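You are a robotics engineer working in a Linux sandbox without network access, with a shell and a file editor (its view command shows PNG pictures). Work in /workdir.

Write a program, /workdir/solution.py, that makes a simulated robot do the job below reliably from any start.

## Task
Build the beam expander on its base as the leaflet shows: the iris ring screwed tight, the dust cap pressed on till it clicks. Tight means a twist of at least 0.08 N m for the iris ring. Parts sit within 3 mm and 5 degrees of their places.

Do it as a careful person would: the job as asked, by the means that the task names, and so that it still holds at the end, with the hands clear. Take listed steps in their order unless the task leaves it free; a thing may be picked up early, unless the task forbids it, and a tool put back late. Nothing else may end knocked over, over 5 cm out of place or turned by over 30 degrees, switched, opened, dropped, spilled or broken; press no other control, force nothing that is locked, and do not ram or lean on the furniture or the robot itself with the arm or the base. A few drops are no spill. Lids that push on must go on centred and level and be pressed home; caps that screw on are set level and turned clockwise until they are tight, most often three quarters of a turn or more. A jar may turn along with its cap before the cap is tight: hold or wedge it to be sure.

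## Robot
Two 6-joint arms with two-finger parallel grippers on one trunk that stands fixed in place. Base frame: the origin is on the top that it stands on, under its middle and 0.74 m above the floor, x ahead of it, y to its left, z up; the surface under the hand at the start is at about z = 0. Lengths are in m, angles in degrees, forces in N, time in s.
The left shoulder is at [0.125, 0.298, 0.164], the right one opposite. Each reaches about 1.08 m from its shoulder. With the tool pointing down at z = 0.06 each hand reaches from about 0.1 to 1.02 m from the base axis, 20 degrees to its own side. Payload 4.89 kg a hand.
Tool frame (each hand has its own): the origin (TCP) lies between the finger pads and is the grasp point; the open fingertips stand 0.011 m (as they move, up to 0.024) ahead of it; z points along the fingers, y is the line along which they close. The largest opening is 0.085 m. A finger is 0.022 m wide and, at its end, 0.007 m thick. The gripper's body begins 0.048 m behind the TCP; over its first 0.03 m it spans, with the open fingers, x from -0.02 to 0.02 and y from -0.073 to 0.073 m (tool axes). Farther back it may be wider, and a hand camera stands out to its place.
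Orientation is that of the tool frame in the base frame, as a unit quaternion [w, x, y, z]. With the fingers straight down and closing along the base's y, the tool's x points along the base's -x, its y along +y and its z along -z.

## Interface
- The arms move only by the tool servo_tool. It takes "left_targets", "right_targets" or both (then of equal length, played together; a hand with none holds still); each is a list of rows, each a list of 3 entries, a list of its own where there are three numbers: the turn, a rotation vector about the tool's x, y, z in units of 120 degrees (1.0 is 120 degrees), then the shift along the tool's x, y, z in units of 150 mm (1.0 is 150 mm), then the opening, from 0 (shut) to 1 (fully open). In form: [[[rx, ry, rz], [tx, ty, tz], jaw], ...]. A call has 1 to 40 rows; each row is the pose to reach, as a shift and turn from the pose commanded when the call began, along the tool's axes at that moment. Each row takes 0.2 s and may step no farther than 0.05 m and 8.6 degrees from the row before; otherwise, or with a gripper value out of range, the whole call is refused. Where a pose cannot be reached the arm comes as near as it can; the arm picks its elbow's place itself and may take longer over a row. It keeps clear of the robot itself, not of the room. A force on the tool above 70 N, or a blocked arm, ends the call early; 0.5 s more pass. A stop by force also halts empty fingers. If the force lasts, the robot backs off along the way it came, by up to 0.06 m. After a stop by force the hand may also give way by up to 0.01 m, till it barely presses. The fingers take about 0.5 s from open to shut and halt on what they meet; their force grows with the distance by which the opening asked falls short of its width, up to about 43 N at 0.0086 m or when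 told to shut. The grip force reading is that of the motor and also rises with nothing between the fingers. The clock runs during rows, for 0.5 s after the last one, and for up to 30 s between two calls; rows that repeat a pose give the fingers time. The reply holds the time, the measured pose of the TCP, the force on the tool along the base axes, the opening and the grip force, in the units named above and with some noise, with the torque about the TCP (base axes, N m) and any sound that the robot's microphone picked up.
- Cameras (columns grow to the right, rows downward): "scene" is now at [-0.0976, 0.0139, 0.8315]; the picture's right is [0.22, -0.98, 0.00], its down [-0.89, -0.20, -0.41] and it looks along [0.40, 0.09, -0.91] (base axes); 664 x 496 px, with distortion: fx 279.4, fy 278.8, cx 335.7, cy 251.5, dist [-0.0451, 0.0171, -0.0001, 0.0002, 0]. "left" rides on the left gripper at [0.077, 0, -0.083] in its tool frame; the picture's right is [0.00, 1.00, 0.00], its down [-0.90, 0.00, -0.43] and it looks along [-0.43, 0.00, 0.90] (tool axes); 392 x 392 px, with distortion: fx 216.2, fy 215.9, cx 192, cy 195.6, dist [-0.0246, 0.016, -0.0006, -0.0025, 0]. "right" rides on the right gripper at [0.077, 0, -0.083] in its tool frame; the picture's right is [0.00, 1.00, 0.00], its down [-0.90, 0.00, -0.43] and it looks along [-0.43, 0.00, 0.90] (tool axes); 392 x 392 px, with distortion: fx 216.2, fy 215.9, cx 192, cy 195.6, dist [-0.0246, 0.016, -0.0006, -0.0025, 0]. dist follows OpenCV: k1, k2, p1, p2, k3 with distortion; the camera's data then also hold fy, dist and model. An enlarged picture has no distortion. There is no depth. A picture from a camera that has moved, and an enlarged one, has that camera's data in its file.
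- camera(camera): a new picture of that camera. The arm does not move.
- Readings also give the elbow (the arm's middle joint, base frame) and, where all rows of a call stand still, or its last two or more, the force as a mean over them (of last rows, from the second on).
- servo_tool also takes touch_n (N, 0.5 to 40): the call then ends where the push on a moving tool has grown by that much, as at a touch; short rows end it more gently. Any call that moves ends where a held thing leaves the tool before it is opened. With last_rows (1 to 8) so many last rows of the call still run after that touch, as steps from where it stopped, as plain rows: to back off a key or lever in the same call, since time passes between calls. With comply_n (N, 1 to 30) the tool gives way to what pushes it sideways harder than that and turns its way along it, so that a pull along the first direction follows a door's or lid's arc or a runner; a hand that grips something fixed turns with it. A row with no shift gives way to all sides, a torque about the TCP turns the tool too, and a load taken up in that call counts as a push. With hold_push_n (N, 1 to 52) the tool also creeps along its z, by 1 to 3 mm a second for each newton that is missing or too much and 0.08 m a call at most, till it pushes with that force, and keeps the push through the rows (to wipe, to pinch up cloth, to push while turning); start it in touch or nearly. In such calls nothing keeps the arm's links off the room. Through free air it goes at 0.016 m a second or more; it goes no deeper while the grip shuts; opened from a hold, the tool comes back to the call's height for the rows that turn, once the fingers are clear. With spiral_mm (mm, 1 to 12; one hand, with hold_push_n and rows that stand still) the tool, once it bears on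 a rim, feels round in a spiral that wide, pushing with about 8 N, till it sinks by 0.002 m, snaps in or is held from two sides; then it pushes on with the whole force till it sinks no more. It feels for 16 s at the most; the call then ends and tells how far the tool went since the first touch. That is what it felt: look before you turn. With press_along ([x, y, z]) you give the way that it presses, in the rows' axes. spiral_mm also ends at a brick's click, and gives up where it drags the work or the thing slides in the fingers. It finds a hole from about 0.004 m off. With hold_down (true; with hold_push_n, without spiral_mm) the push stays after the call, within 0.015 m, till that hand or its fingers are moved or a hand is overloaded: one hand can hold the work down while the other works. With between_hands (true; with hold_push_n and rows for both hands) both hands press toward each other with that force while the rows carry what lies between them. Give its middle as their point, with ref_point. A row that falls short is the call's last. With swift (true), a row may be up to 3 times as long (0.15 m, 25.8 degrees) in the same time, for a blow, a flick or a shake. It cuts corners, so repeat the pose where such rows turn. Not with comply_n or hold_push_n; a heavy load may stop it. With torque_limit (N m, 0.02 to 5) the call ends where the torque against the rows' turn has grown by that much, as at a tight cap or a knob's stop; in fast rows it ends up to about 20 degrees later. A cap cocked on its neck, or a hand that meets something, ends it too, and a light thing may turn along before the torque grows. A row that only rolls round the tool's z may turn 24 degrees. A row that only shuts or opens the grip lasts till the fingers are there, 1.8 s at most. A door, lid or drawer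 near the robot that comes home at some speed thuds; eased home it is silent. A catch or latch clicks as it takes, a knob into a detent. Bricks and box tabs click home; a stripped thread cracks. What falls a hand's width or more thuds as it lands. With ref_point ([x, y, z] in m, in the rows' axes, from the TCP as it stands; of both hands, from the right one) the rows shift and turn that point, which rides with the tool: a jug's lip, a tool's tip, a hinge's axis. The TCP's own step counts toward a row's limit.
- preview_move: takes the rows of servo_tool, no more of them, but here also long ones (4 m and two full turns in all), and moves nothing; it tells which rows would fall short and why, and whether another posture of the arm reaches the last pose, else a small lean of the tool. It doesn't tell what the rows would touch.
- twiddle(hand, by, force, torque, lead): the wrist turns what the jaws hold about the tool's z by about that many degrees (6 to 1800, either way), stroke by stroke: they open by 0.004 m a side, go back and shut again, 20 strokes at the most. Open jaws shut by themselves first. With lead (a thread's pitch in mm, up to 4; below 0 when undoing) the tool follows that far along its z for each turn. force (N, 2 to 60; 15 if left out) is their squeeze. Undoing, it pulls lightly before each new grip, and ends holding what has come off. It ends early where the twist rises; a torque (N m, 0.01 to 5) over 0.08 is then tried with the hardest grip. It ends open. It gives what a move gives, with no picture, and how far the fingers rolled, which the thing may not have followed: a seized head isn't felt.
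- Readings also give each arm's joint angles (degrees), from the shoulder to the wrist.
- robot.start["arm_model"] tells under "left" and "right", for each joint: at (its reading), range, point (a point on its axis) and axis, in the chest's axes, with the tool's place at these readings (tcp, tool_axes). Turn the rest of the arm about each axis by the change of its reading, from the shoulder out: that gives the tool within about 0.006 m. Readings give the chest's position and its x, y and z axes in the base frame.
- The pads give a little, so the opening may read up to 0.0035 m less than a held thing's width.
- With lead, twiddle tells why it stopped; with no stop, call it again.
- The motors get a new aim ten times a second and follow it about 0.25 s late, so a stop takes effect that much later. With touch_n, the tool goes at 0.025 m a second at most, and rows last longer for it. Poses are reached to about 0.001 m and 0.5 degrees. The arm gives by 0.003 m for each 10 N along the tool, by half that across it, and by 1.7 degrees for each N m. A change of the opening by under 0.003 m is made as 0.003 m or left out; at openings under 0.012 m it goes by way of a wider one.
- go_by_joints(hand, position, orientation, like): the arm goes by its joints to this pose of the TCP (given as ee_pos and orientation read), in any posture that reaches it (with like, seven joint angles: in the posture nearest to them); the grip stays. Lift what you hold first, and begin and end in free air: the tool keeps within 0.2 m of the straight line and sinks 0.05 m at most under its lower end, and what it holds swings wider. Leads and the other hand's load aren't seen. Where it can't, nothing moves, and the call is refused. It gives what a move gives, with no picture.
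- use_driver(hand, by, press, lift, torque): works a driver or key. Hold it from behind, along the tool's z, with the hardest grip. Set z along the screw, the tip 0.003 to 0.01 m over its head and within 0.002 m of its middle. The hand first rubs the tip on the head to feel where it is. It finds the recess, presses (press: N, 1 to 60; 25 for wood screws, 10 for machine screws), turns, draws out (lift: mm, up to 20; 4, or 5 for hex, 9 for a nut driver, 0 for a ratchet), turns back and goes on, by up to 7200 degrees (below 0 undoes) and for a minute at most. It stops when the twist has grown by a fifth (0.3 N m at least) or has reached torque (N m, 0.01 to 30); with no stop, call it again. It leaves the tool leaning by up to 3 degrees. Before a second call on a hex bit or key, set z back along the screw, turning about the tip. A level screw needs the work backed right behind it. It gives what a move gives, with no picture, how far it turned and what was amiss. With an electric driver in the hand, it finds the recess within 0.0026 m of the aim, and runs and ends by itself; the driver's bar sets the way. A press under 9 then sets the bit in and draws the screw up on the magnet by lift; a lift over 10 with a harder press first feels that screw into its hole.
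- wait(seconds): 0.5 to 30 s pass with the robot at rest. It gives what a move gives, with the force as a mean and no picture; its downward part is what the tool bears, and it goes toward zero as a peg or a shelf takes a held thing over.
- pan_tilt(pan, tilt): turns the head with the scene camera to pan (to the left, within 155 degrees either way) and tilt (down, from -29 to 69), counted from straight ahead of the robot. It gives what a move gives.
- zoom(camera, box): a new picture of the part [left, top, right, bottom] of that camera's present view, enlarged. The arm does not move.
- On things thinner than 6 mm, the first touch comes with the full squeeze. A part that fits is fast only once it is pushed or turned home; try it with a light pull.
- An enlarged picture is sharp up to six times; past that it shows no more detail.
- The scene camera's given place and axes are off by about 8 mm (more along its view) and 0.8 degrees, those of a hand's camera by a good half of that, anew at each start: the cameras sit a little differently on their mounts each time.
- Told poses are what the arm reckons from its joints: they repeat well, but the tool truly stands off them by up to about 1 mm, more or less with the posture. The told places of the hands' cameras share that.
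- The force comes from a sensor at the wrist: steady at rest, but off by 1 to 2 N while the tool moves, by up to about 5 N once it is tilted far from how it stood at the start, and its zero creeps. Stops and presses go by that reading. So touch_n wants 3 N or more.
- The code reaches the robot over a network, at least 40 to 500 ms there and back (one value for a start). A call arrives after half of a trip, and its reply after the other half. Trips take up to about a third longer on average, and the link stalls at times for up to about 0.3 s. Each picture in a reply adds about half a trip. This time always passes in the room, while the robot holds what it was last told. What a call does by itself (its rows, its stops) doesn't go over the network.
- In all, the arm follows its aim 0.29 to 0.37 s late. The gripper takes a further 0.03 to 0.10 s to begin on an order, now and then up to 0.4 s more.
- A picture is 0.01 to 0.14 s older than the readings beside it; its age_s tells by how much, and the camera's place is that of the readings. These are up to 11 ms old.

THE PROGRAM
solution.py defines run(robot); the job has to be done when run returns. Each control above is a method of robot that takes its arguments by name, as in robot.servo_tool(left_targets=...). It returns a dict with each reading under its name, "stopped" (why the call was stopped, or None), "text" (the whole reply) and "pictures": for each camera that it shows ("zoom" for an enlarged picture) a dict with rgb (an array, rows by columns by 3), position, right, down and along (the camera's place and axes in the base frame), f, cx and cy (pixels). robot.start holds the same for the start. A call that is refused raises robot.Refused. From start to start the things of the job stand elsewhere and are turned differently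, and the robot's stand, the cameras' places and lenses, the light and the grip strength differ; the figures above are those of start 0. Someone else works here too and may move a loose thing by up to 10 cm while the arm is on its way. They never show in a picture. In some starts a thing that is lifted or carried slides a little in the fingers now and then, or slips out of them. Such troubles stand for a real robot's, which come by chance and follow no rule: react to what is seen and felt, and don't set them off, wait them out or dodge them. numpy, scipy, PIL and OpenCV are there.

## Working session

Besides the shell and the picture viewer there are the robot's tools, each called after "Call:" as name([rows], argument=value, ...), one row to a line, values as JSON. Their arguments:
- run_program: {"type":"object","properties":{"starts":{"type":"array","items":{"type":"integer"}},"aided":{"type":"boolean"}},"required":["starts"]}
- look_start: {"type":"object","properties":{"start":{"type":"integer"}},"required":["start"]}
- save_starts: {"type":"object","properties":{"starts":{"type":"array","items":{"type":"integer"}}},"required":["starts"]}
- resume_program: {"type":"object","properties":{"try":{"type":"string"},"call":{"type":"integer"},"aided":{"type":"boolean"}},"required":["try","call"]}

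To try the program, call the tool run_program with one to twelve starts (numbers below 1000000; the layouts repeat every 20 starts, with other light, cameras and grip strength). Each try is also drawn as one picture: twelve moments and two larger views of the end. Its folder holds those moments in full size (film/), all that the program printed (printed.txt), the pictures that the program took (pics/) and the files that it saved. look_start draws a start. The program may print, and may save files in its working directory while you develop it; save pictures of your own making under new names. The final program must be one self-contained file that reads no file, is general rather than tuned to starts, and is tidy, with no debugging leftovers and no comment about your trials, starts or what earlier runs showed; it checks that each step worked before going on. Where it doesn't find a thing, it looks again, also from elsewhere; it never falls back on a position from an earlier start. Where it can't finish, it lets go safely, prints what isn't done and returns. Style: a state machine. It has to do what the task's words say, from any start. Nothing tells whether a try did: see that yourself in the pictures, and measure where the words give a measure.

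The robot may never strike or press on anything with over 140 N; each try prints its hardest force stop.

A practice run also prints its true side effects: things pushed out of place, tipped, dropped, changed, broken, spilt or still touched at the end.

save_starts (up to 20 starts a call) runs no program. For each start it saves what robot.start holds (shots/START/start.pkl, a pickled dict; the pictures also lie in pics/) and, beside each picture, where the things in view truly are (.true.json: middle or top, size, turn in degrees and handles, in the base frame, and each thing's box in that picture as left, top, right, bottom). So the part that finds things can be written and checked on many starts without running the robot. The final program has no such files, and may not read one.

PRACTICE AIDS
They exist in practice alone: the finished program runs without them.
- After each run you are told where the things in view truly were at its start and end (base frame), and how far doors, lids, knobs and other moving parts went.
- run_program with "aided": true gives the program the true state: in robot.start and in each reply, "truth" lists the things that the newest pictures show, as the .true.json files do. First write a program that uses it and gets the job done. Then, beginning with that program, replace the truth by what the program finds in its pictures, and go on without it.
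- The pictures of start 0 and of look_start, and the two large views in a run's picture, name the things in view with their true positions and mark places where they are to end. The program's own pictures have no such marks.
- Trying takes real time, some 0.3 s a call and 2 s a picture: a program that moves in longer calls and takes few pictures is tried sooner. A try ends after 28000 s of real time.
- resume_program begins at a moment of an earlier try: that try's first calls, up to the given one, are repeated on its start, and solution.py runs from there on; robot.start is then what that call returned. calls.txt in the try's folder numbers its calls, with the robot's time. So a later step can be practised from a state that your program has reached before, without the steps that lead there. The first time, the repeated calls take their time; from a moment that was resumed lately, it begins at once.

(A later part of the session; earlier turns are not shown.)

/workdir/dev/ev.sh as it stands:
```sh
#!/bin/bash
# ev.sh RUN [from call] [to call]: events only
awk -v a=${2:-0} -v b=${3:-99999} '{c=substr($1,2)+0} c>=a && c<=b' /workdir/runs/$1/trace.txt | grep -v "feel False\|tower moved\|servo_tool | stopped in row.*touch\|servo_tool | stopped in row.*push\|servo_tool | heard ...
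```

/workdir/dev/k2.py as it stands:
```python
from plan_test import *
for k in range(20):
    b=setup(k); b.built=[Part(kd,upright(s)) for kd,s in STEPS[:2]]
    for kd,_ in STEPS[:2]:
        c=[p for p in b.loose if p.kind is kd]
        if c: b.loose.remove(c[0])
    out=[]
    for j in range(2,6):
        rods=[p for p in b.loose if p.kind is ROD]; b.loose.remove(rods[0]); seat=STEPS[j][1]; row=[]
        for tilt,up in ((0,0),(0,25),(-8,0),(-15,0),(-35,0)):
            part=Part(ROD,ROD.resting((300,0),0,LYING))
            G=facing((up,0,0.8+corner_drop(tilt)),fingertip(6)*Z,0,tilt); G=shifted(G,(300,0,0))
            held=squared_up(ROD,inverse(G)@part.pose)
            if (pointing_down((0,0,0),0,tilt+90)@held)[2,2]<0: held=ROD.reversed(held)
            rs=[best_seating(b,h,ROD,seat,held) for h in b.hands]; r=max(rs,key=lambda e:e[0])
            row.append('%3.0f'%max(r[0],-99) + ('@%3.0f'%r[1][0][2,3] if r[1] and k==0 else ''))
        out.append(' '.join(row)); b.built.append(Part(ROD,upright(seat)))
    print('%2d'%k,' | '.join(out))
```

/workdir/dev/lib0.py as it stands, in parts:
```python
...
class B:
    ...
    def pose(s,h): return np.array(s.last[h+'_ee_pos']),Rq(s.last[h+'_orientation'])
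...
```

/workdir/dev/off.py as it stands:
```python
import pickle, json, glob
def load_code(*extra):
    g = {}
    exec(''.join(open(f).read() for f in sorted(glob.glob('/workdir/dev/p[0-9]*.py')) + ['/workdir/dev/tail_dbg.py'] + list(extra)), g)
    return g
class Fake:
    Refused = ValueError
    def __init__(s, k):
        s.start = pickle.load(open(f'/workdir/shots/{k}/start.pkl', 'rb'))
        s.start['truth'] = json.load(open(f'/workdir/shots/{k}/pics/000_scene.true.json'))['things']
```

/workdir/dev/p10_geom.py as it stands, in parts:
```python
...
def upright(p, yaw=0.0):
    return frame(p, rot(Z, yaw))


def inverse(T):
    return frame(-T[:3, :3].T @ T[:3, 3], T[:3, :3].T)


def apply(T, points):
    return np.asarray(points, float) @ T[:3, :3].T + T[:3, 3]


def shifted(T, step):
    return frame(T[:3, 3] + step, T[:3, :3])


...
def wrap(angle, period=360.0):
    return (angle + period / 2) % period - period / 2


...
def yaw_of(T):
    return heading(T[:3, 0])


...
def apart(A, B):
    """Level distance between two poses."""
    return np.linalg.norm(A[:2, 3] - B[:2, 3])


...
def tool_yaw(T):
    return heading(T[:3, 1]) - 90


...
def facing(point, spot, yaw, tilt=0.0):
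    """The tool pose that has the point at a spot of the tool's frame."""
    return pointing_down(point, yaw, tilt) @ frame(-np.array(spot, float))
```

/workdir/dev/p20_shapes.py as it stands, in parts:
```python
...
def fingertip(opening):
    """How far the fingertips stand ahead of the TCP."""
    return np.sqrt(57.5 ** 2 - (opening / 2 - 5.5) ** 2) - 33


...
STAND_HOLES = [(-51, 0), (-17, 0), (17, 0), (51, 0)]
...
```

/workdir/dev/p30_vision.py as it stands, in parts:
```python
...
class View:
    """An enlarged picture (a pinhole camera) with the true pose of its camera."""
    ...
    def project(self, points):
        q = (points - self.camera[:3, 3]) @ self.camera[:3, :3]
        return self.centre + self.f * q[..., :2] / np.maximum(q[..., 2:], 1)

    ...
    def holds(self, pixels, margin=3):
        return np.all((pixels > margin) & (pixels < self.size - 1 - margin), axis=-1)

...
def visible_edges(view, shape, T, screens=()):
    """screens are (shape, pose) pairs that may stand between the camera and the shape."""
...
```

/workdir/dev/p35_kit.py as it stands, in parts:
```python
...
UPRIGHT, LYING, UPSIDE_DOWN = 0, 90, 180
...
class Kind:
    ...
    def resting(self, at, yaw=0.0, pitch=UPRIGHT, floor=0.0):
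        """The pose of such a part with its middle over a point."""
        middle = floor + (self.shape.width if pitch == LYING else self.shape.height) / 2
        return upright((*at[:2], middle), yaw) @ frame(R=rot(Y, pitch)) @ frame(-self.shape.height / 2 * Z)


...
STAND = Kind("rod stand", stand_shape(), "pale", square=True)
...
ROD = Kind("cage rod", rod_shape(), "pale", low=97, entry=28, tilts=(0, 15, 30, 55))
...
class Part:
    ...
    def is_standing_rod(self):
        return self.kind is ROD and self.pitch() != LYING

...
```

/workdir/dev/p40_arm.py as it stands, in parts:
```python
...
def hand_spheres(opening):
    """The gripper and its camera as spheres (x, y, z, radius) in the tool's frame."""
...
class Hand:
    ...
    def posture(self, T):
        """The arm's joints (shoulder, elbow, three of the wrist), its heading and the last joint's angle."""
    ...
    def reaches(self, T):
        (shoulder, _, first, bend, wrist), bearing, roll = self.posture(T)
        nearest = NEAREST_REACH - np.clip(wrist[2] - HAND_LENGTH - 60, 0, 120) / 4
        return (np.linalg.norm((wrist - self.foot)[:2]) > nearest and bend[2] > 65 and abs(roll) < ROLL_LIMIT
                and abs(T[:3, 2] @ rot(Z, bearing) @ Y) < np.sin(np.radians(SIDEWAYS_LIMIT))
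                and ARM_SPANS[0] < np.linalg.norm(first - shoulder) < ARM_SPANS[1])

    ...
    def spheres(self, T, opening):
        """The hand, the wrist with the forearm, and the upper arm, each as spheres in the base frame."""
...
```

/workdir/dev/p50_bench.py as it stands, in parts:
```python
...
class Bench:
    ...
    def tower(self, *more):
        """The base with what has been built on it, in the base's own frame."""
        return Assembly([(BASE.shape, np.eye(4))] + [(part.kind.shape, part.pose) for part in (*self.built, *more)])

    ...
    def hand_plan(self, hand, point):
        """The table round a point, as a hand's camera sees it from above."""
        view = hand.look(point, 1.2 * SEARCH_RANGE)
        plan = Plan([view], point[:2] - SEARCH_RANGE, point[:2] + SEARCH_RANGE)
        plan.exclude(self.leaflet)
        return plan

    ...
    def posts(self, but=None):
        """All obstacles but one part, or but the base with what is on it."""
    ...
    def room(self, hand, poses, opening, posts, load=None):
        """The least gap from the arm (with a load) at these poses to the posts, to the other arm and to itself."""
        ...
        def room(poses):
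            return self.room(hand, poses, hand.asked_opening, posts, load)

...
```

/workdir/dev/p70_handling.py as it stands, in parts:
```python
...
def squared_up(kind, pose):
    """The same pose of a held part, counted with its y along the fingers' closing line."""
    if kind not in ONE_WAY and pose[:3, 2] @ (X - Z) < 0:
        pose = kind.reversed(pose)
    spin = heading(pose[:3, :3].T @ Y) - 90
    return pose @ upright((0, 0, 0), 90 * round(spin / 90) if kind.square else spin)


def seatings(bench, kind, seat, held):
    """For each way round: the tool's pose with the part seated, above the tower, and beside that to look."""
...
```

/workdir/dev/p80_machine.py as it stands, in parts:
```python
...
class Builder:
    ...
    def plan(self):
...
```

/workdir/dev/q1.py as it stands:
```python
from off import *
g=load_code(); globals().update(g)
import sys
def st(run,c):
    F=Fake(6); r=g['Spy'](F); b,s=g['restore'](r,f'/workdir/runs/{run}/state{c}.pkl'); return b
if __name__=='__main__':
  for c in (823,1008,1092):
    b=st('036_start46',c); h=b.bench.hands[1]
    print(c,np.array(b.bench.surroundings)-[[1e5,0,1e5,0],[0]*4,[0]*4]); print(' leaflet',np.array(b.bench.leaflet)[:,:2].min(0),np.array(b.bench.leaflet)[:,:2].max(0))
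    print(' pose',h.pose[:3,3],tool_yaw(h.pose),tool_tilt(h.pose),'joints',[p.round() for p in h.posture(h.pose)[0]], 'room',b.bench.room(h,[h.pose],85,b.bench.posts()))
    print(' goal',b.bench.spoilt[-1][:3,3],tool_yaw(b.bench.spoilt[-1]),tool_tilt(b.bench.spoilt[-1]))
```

View /workdir/pics/out.jpg

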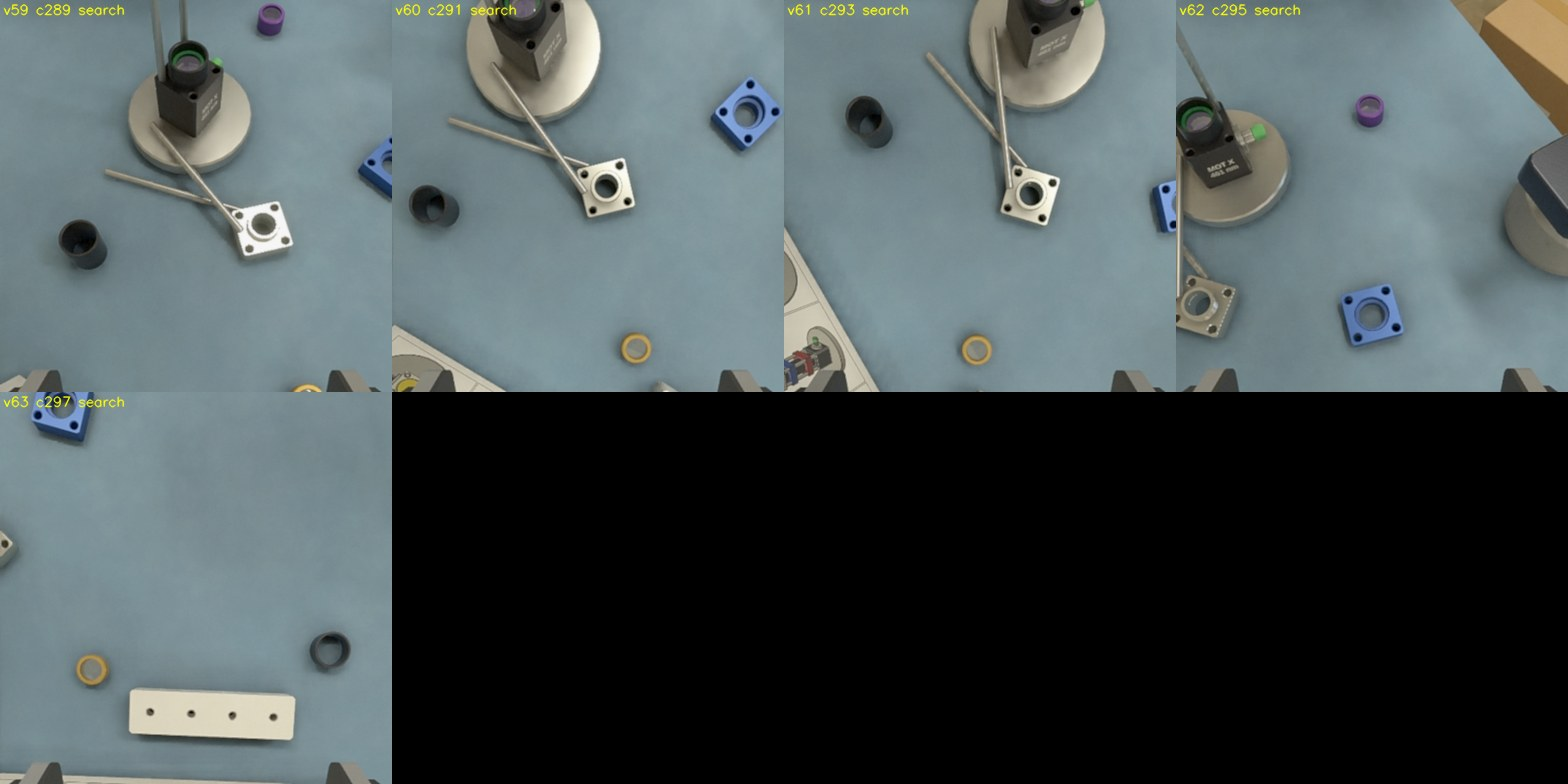

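```bash
cd /workdir; dev/ev.sh 040_start50 90 520 | grep -v "truth\|seated 0" | head -100
```

```text
[90] loose.. missing [] strays []
[90] move right [364.33 12.2 7.5 ] pitch 0 yaw 75 tilt 0 0 seat cpu 2.7
[108] move right [389.37 161.85 66.5 ] pitch 0 yaw 49 tilt 0 0 seat cpu 5.4
[124] foot moved [-0.4 -0. 0. ]
[131] move right [374.72 131.17 66.5 ] pitch 0 yaw 49 tilt 0 0 seat cpu 4.2
[142] INJECT carry part at [320.6 99.16 173.09]
[142] TROUBLE Dropped('the cage rod was let fall') at [320.9 98.9 294.7]
[161] loose.. missing ['cage rod'] strays [('cage', 418, 64, 1372)]
[161] INSPECT 3 cage rod right
[165] SEARCH 3 cage rod right
[167] loose.. missing ['cage rod'] strays [('cage', 412, 64, 1430)]
[167] RESCUE 3 cage rod right
[169] INSPECT 3 cage rod right
[171] SEARCH 3 cage rod right
[173] loose.. missing ['cage rod'] strays [('cage', 413, 63, 1438)]
[173] RESCUE 3 cage rod right
[189] rescued right [403.05 76.52 24.12] yaw -50 tilt 0 w 5.5
[189] PUT_DOWN 3 cage rod right
[193] TROUBLE Trouble('the cage rod would not stay there') at [344.3 -33.8 27.1]
[195] PUT_DOWN 3 cage rod right
[199] TROUBLE Trouble('the cage rod would not stay there') at [343.9 -35.3 27.7]
[201] PUT_BACK 3 cage rod right
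[223] loose.. missing ['cage rod'] strays [('cage', 419, 65, 1365)]
[223] INSPECT 3 cage rod right
[227] SEARCH 3 cage rod left
[229] loose.. missing ['cage rod'] strays [('cage', 414, 64, 1477)]
[229] RESCUE 3 cage rod left
[231] move left [404. 192.51 66.5 ] pitch 0 yaw -11 tilt 0 0 seat cpu 4.5
[248] foot moved [-0.3 0.02 0. ]
[256] move left [360.05 100.46 66.5 ] pitch 0 yaw -101 tilt 0 0 seat cpu 2.8
[272] foot moved [-0.3 0.02 0. ]
[280] move left [373.95 131.16 66.5 ] pitch 0 yaw -25 tilt 0 0 seat cpu 1.4
[286] SEARCH 5 cage rod left
[288] loose.. missing ['cage rod'] strays [('cage', 413, 63, 1484)]
[288] RESCUE 5 cage rod left
[301] rescued left [409.54 69.95 26.35] yaw -50 tilt -20 w 5.5
[301] PUT_DOWN 5 cage rod left
[307] move left [435. 300. 3.] pitch 90 yaw -60 tilt 0 0 RELAY cpu 0.2
[316] PUT_DOWN 5 cage rod left
[322] move left [435. 300. 3.] pitch 90 yaw 1 tilt 0 0 RELAY cpu 0.2
[331] PUT_DOWN 5 cage rod left
[337] move left [435. 300. 3.] pitch 90 yaw 1 tilt 0 0 RELAY cpu 0.2
[346] PUT_DOWN 5 cage rod left
[352] move left [435. 300. 3.] pitch 90 yaw 2 tilt 0 0 RELAY cpu 0.2
[361] PUT_DOWN 5 cage rod left
[367] move left [435. 300. 3.] pitch 90 yaw 1 tilt 0 0 RELAY cpu 0.2
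[376] PUT_DOWN 5 cage rod left
[382] move left [435. 300. 3.] pitch 90 yaw 2 tilt 0 0 RELAY cpu 0.2
[391] PUT_DOWN 5 cage rod left
[397] move left [435. 300. 3.] pitch 90 yaw 2 tilt 0 0 RELAY cpu 0.2
[406] PUT_DOWN 5 cage rod left
[412] move left [435. 300. 3.] pitch 90 yaw 1 tilt 0 0 RELAY cpu 0.2
[421] PUT_DOWN 5 cage rod left
[427] move left [435. 300. 3.] pitch 90 yaw 1 tilt 0 0 RELAY cpu 0.2
[436] PUT_DOWN 5 cage rod left
[442] move left [435. 300. 3.] pitch 90 yaw 0 tilt 0 0 RELAY cpu 0.2
[451] PUT_DOWN 5 cage rod left
[457] move left [435. 300. 3.] pitch 90 yaw 2 tilt 0 0 RELAY cpu 0.2
[466] PUT_DOWN 5 cage rod left
[472] move left [435. 300. 3.] pitch 90 yaw 1 tilt 0 0 RELAY cpu 0.2
[481] PUT_DOWN 5 cage rod left
[487] move left [435. 300. 3.] pitch 90 yaw 1 tilt 0 0 RELAY cpu 0.2
[496] PUT_DOWN 5 cage rod left
[502] move left [435. 300. 3.] pitch 90 yaw 1 tilt 0 0 RELAY cpu 0.2
[511] PUT_DOWN 5 cage rod left
[517] move left [435. 300. 3.] pitch 90 yaw 2 tilt 0 0 RELAY cpu 0.2
```

```bash
cd /workdir/dev; cat > q6.py <<'E'
from q1 import *
run,c=sys.argv[1],int(sys.argv[2]); b=st(run,c); B=b.bench; kind,seat=b.step
print('base',B.base[:3,3],yaw_of(B.base),'seat',apply(B.base,seat),'spoilt',len(B.spoilt))
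part=Part(ROD,ROD.resting((300,0),0,LYING))
G=shifted(facing((0,0,0.8),fingertip(6)*Z,0,0),(300,0,0)); held=squared_up(ROD,inverse(G)@part.pose)
for h in B.hands:
    print(h.side)
    for k,ps in enumerate(seatings(B,ROD,seat,held)):
        print('  yaw %4.0f'%wrap(tool_yaw(ps[0])),[int(h.reaches(T)) for T in ps],['%.0f'%B.room(h,[T],14,B.posts()) for T in ps], 'roll %.0f bearing %.0f'%(h.posture(ps[0])[2],h.posture(ps[0])[1]), 'wrist dist %.0f'%np.linalg.norm((h.posture(ps[0])[0][4]-h.foot)[:2]),'bend z %.0f'%h.posture(ps[0])[0][3][2])
E
python3 q6.py 040_start50 322 | cut -c1-150
```

```text
base [241.7   83.84  -0.34] -176.35113702706187 seat [225.77  97.85  25.66] spoilt 4
right
  yaw -176 [0, 0, 0] ['-50', '-7', '-5'] roll 180 bearing 86 wrist dist 511 bend z -12
  yaw -161 [0, 0, 0] ['-83', '-63', '-44'] roll 180 bearing 83 wrist dist 442 bend z -12
  yaw -146 [0, 0, 0] ['-67', '-26', '-29'] roll 180 bearing 77 wrist dist 375 bend z -12
  yaw -131 [0, 0, 0] ['-24', '17', '-5'] roll 180 bearing 67 wrist dist 320 bend z -12
  yaw -116 [0, 0, 0] ['-12', '66', '44'] roll -180 bearing 52 wrist dist 285 bend z -12
  yaw -101 [0, 0, 0] ['-7', '70', '44'] roll -180 bearing 38 wrist dist 283 bend z -12
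  yaw  -86 [0, 0, 0] ['-51', '67', '43'] roll -180 bearing 29 wrist dist 313 bend z -12
  yaw  -71 [0, 0, 0] ['-39', '54', '41'] roll -180 bearing 25 wrist dist 366 bend z -12
  yaw  -56 [0, 0, 0] ['-8', '67', '36'] roll -0 bearing 26 wrist dist 432 bend z 188
  yaw  -41 [0, 0, 0] ['-7', '61', '34'] roll -0 bearing 28 wrist dist 500 bend z 188
  yaw  -26 [1, 1, 1] ['-49', '28', '36'] roll -0 bearing 31 wrist dist 568 bend z 188
  yaw  -11 [1, 1, 1] ['-57', '10', '29'] roll -0 bearing 35 wrist dist 630 bend z 188
  yaw    4 [1, 1, 1] ['-61', '6', '23'] roll -0 bearing 40 wrist dist 686 bend z 188
  yaw   19 [1, 1, 1] ['-67', '13', '26'] roll -0 bearing 45 wrist dist 732 bend z 188
  yaw   34 [1, 1, 1] ['-60', '19', '36'] roll -0 bearing 50 wrist dist 768 bend z 188
  yaw   49 [1, 0, 1] ['-16', '46', '52'] roll -0 bearing 55 wrist dist 793 bend z 188
  yaw   64 [0, 0, 1] ['-1', '45', '59'] roll 0 bearing 60 wrist dist 806 bend z 188
  yaw   79 [0, 0, 1] ['4', '40', '60'] roll 0 bearing 65 wrist dist 807 bend z 188
  yaw   94 [0, 0, 1] ['2', '20', '44'] roll 0 bearing 70 wrist dist 796 bend z 188
  yaw  109 [1, 1, 1] ['-29', '-29', '7'] roll 0 bearing 74 wrist dist 773 bend z 188
  yaw  124 [1, 1, 1] ['-33', '-33', '5'] roll 0 bearing 78 wrist dist 738 bend z 188
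  yaw  139 [1, 1, 1] ['-21', '14', '37'] roll 0 bearing 82 wrist dist 693 bend z 188
  yaw  154 [0, 0, 0] ['3', '59', '69'] roll 0 bearing 84 wrist dist 639 bend z 188
  yaw  169 [0, 0, 0] ['9', '74', '68'] roll 0 bearing 86 wrist dist 577 bend z 188
left
  yaw -176 [0, 0, 0] ['-38', '-1', '1'] roll -180 bearing -84 wrist dist 353 bend z -12
  yaw -161 [0, 0, 0] ['-63', '-61', '-31'] roll -0 bearing -83 wrist dist 415 bend z 188
  yaw -146 [0, 0, 0] ['-54', '-20', '-9'] roll -0 bearing -80 wrist dist 472 bend z 188
  yaw -131 [1, 1, 1] ['-11', '49', '46'] roll -0 bearing -76 wrist dist 521 bend z 188
  yaw -116 [1, 1, 1] ['-8', '70', '47'] roll -0 bearing -71 wrist dist 561 bend z 188
  yaw -101 [1, 1, 1] ['-4', '70', '44'] roll -0 bearing -66 wrist dist 592 bend z 188
  yaw  -86 [1, 1, 1] ['-3', '69', '43'] roll -0 bearing -60 wrist dist 614 bend z 188
  yaw  -71 [1, 1, 1] ['-11', '68', '41'] roll -0 bearing -54 wrist dist 625 bend z 188
  yaw  -56 [1, 1, 1] ['-8', '67', '36'] roll -0 bearing -48 wrist dist 626 bend z 188
  yaw  -41 [1, 1, 1] ['-31', '39', '34'] roll -0 bearing -41 wrist dist 616 bend z 188
  yaw  -26 [1, 1, 1] ['-58', '23', '36'] roll 0 bearing -35 wrist dist 596 bend z 188
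  yaw  -11 [1, 1, 1] ['-60', '10', '41'] roll 0 bearing -28 wrist dist 566 bend z 188
  yaw    4 [1, 1, 1] ['-53', '6', '39'] roll 0 bearing -21 wrist dist 527 bend z 188
  yaw   19 [1, 1, 1] ['-40', '16', '44'] roll 0 bearing -13 wrist dist 479 bend z 188
  yaw   34 [1, 1, 1] ['-8', '58', '47'] roll 0 bearing -6 wrist dist 424 bend z 188
  yaw   49 [1, 1, 1] ['-7', '70', '52'] roll 0 bearing 2 wrist dist 362 bend z 188
  yaw   64 [1, 1, 1] ['-1', '72', '59'] roll 0 bearing 10 wrist dist 296 bend z 188
  yaw   79 [0, 0, 0] ['4', '74', '65'] roll 0 bearing 20 wrist dist 227 bend z 188
  yaw   94 [0, 0, 0] ['-50', '23', '44'] roll 0 bearing 35 wrist dist 160 bend z 188
  yaw  109 [0, 0, 0] ['-104', '-29', '7'] roll 0 bearing 42 wrist dist 108 bend z 188
  yaw  124 [0, 0, 0] ['-118', '-118', '-91'] roll 180 bearing 4 wrist dist 104 bend z -12
  yaw  139 [0, 0, 0] ['-106', '-85', '-36'] roll 180 bearing -40 wrist dist 151 bend z -12
  yaw  154 [0, 0, 0] ['6', '10', '20'] roll -180 bearing -71 wrist dist 217 bend z -12
  yaw  169 [0, 0, 0] ['-41', '63', '57'] roll -180 bearing -81 wrist dist 286 bend z -12
```

```bash
cd /workdir/dev; cat >> q6.py <<'E'
posts=B.posts()
for h in B.hands:
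    for k,ps in enumerate(seatings(B,ROD,seat,held)):
        if all(h.reaches(T) for T in ps):
            own,fore,up=h.spheres(ps[0],14); sp=np.vstack([own,fore,up])
            aside = np.linalg.norm(sp[:, None, :2] - posts[:, :2], axis=2) - posts[:, 2]; above = sp[:, 2:3] - posts[:, 3]
            gaps = np.where((aside > 0) & (above > 0), np.hypot(aside, above), np.maximum(aside, above))-sp[:,3:]
            i,j=np.unravel_index(gaps.argmin(),gaps.shape)
            print(h.side,'%4.0f'%wrap(tool_yaw(ps[0])),'gap %.0f'%gaps[i,j],'sphere',hand_spheres(14)[i].round() if i<len(own) else ('arm',i-len(own)),sp[i].round(),'post',posts[j].round())
E
python3 q6.py 040_start50 322 | grep gap | cut -c1-170; python3 k2.py | head -24
```

```text
right  -26 gap -49 sphere ('arm', np.int64(6)) [ 532. -134.  188.   52.] post [ 550. -128.   16.  196.]
right  -11 gap -57 sphere ('arm', np.int64(6)) [562. -63. 188.  52.] post [571. -56.  16. 240.]
right    4 gap -61 sphere ('arm', np.int64(6)) [576.  12. 188.  52.] post [570.  16.  16. 240.]
right   19 gap -67 sphere ('arm', np.int64(6)) [571.  87. 188.  52.] post [570.  88.  16. 240.]
right   34 gap -60 sphere ('arm', np.int64(6)) [548. 158. 188.  52.] post [548. 160.  16. 196.]
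right  109 gap -29 sphere ('arm', np.int64(1)) [141. 348. 138.  52.] post [ 60. 420.  85. 240.]
right  124 gap -33 sphere ('arm', np.int64(1)) [ 79. 318. 138.  52.] post [ 60. 420.  85. 240.]
right  139 gap -21 sphere ('arm', np.int64(15)) [-21. -52. 402.  62.] post [-60.   0.  24. 400.]
left -131 gap -11 sphere [   0.    0. -160.   44.] [105. -39.  88.  44.] post [ 48.   0.  36. 112.]
left -116 gap -8 sphere [ 0. 13.  2. 12.] [229.  74.  88.  12.] post [228.  68.   3. 151.]
left -101 gap -4 sphere [ 0. 13.  2. 12.] [235.  76.  88.  12.] post [228.  68.   3. 151.]
left  -86 gap -3 sphere [  0.  24. -24.  17.] [253.  54.  88.  17.] post [258.  70.   3. 151.]
left  -71 gap -11 sphere [  0.  24. -24.  17.] [263.  62.  88.  17.] post [258.  70.   3. 151.]
left  -56 gap -8 sphere [  0. -13.   2.  12.] [226.  74.  88.  12.] post [228.  68.   3. 151.]
left  -41 gap -31 sphere ('arm', np.int64(6)) [512.  24. 188.  52.] post [548.  16.  16. 196.]
left  -26 gap -58 sphere ('arm', np.int64(6)) [538.  91. 188.  52.] post [548.  88.  16. 196.]
left  -11 gap -60 sphere ('arm', np.int64(6)) [547. 165. 188.  52.] post [548. 160.  16. 196.]
left    4 gap -53 sphere ('arm', np.int64(0)) [489. 115.  88.  52.] post [504. 112.  16. 108.]
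left   19 gap -40 sphere ('arm', np.int64(0)) [476. 182.  88.  52.] post [504. 184.  16. 108.]
left   34 gap -8 sphere [  0. -13.   2.  12.] [249.  98.  88.  12.] post [256. 100.   3. 151.]
left   49 gap -7 sphere [  0. -13.   2.  12.] [249. 104.  88.  12.] post [256. 100.   3. 151.]
left   64 gap -1 sphere [  0. -13.   2.  12.] [246. 110.  88.  12.] post [256. 100.   3. 151.]
 0   8@ 88 -99  10@ 92  11@ 95  14@103 |  11@ 88 -99  13@ 92  16@ 95  16@103 |   3@ 88 -99  11@ 92  13@ 95  15@103 | -99 -99  14@ 92  16@ 95  15@103
 1   8 -99  11  14  16 |   8 -99   8  13  13 |  11 -99  13  14  16 |   9 -99  14  16  16
 2   7 -99  12  14  15 |   7 -99   8  10  15 |  11 -99  12  14  15 |   5 -99   6  10  13
 3   9 -99  12  14  15 |  12 -99  14  16  16 |   5 -99  13  16  16 |   8 -99  12  14  15
 4  12 -99  14  16  16 |  11 -99  12  14  16 |   8 -99   8   9  15 |   6 -99  14  16  15
 5  11 -99  14  16  16 |  10 -99  12  14  15 |  11 -99  12  14  15 |   8 -99  11  16  15
 6  10 -99  12  15  15 | -99 -99   8   9  12 | -99 -99  10  12  16 |   9 -99  11  12  15
 7   9 -99  12  14  16 |   9 -99  11  13  16 |   9 -99  11  13  13 |   1 -99  11  14  15
 8  11 -99  14  16  16 |  11 -99  13  14  16 |   8 -99   8  13  15 |  11 -99  12  14  15
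 9  12 -99  14  16  16 |   2 -99   8  10  16 |   8 -99   9  10  15 |   8 -99  10  10  11
10  12 -99  13  16  16 |  12 -99  14  16  16 |  11 -99  12  14  15 | -99 -99   4  16  15
11   8 -99   9   9  14 |  12 -99  14  16  16 |   8 -99  11  16  16 |   9 -99  11  13  15
12  11 -99  13  14  16 |   5 -99   6   6  15 |   8 -99   8  10  14 |  12 -99  14  14  16
13  12 -99  14  16  16 |   7 -99   9  14  16 |   7 -99  10  13  16 |   3 -99  11  13  14
14   9 -99  12  15  16 |  11 -99  13  14  16 |  11 -99  13  14  16 |   1 -99  12  14  15
15  12 -99  14  16  16 |  11 -99  13  14  16 | -99 -99   9  11  15 |   5 -99   6  10  10
16   9 -99  11  13  16 |   7 -99  11  14  16 |   8 -99   8   9  13 |  11 -99  14  16  16
17   9 -99  11  12  15 | -99 -99   9  11  15 | -99 -99 -99 -99  11 | -99 -99 -99  14  15
18   8 -99   8   9  14 |   9 -99  12  14  15 |   9 -99  11  12  15 |   9 -99  11  15  16
19   9 -99  13  16  16 |   9 -99  10  10  15 |  11 -99  12  14  15 |  12 -99  14  16  15
```

```bash
cd /workdir/dev; cat > q7.py <<'E'
from q5 import *
import os,re
def holes(B,plan):
    out=[]
    for at in STAND_HOLES:
        rod=Part(ROD,B.stand.pose@upright((*at,4))); screens=[(STAND.shape,B.stand.pose),(B.tower(),B.base)]
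        f=g['_refine']([plan],ROD.shape,rod.pose,(2,2,0,2,2,0),screens,pivot=10)
        n=len(visible_edges(plan,ROD.shape,rod.pose,screens).points); hd=plan.holds(plan.project(apply(rod.pose,125*Z)))
        out.append('%.2f(%3d%s)'%(f.score,n,'H' if hd else ' '))
    return ' '.join(out)
states=sorted(int(re.findall(r'\d+',f)[0]) for f in os.listdir(f'/workdir/runs/{run}') if f.startswith('state'))
for l in L:
    if l['state'] in('search','rescue') and l['call']<int(sys.argv[2]):
        B=st(run,max(s for s in states if s<=l['call'])).bench
        v=View(dict(rgb=l['rgb'],f=l['f'],cx=l['centre'][0],cy=l['centre'][1]),l['camera'])
        class H: look=staticmethod(lambda *a:v)
        pt=apply(l['camera'],(0,-90,320)); plan=B.hand_plan(H,pt*[1,1,0])
        if np.linalg.norm(pt[:2]-B.stand.pose[:2,3])<200: print(l['call'],pt[:2].round(),holes(B,plan),'|',holes(B,v),[int(any(p.is_standing_rod() and apart(p.pose,B.stand.pose@upright((*at,4)))<8 for p in B.loose)) for at in STAND_HOLES])
E
python3 q7.py 040_start50 300; python3 q7.py 040_start52 600
```

```text
167 [420.  61.] 0.77(137H) 0.28(140H) 0.24(105 ) 0.00(  0 ) | 0.71(137H) 0.31(140H) 0.25(134H) 0.75(130H) [1, 0, 0, 1]
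169 [415.  60.] 0.73(128H) 0.17(128H) 0.15(126H) 0.00(  0 ) | 0.78(128H) 0.19(128H) 0.14(126H) 0.80( 51 ) [1, 0, 0, 1]
173 [411.  66.] 0.80(128H) 0.10( 65 ) 0.19( 29 ) 0.00(  0 ) | 0.78(128H) 0.11( 66 ) 0.13( 46 ) 0.88( 27 ) [1, 0, 0, 1]
176 [416.  59.] 0.81(147H) 0.18(136H) 0.27( 54 ) 0.00(  0 ) | 0.72(147H) 0.22(136H) 0.25(130H) 0.77( 67 ) [1, 0, 0, 1]
229 [417.  58.] 0.69(128H) 0.14( 56 ) 0.29( 20 ) 0.00(  0 ) | 0.72(128H) 0.08(126H) 0.19( 46 ) 0.75( 16 ) [1, 0, 0, 1]
231 [411.  60.] 0.86( 50 ) 0.47( 29 ) 0.00(  6 ) 0.00(  0 ) | 0.84(121H) 0.22(119H) 0.31( 57 ) 0.92( 40 ) [1, 1, 0, 1]
288 [376. 125.] 0.15(132H) 0.16(132H) 0.12(130H) 0.07(127H) | 0.21(132H) 0.23(132H) 0.19(130H) 0.08(128H) [0, 0, 0, 0]
290 [412.  58.] 0.05(128H) 0.11( 57 ) 0.29( 21 ) 0.00(  0 ) | 0.06(128H) 0.11( 66 ) 0.16( 46 ) 0.23( 27 ) [0, 0, 0, 0]
192 [285. 110.] 0.70(134H) 0.75(132H) 0.18(128H) 0.07(128H) | 0.73(134H) 0.81(132H) 0.17(128H) 0.08(128H) [1, 1, 0, 0]
194 [276. 112.] 0.76( 52 ) 0.61( 44 ) 0.46( 33 ) 0.54( 20 ) | 0.82( 49 ) 0.45(106H) 0.24(132H) 0.18(130H) [1, 1, 1, 0]
252 [288. 112.] 0.23(134H) 0.75(132H) 0.17(128H) 0.08(128H) | 0.25(134H) 0.81(132H) 0.19(128H) 0.08(128H) [0, 1, 0, 0]
254 [277. 112.] 0.17( 55 ) 0.55( 46 ) 0.41( 33 ) 0.40( 22 ) | 0.21( 51 ) 0.45(114H) 0.26(130H) 0.18(130H) [0, 1, 1, 0]
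286 [396.  88.] 0.15(130H) 0.21(132H) 0.18(132H) 0.10(130H) | 0.19(130H) 0.24(132H) 0.20(132H) 0.09(130H) [0, 0, 0, 0]
290 [296. 111.] 0.14(132H) 0.11(130H) 0.11(128H) 0.06(128H) | 0.23(132H) 0.12(130H) 0.17(128H) 0.06(128H) [0, 0, 0, 0]
292 [277. 113.] 0.18( 56 ) 0.30( 47 ) 0.39( 36 ) 0.50( 22 ) | 0.24( 52 ) 0.21(120H) 0.18(132H) 0.22(130H) [0, 0, 0, 1]
296 [400. 123.] 0.14( 76 ) 0.17(130H) 0.19(132H) 0.17(132H) | 0.11(128H) 0.20(130H) 0.23(132H) 0.18(132H) [0, 0, 0, 0]
298 [302. 109.] 0.14(130H) 0.15(128H) 0.08(126H) 0.08( 63 ) | 0.18(130H) 0.19(128H) 0.10(126H) 0.05(123H) [0, 0, 0, 0]
350 [285. 113.] 0.19( 58 ) 0.21( 50 ) 0.30( 41 ) 0.27( 30 ) | 0.15(108H) 0.10(130H) 0.17(130H) 0.10( 96 ) [0, 0, 0, 0]
352 [270. 116.] 0.23( 58 ) 0.29( 39 ) 0.22( 21 ) 0.00(  8 ) | 0.21(130H) 0.20(128H) 0.08( 67 ) 0.09( 45 ) [0, 0, 0, 0]
379 [278. 117.] 0.15( 56 ) 0.18( 52 ) 0.39( 41 ) 0.44( 30 ) | 0.16(128H) 0.20(130H) 0.25(132H) 0.27(132H) [0, 0, 1, 0]
383 [398.  92.] 0.10(128H) 0.12(130H) 0.12(132H) 0.19(130H) | 0.11(128H) 0.18(130H) 0.23(132H) 0.20(130H) [0, 0, 0, 0]
385 [332.  93.] 0.19(136H) 0.50(147H) 0.35(137H) 0.14(130H) | 0.33(136H) 0.50(147H) 0.19(137H) 0.24(130H) [0, 1, 0, 0]
393 [391.  56.] 0.20(132H) 0.19(132H) 0.17(130H) 0.13( 67 ) | 0.22(132H) 0.22(132H) 0.16(130H) 0.09(128H) [0, 0, 0, 0]
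395 [329.  94.] 0.35(138H) 0.21(136H) 0.19(132H) 0.09(128H) | 0.35(138H) 0.24(136H) 0.28(132H) 0.09(128H) [0, 0, 0, 0]
397 [524.  99.] 0.00(  0 ) 0.00(  0 ) 0.00(  3 ) 0.23( 12 ) | 0.14( 77 ) 0.21( 55 ) 0.15( 43 ) 0.18( 29 ) [0, 0, 0, 0]
399 [ 335. -105.] 0.00(  0 ) 0.00(  0 ) 0.00(  0 ) 0.00(  0 ) | 0.20( 36 ) 0.00(  0 ) 0.00(  0 ) 0.00(  0 ) [0, 0, 0, 0]
```

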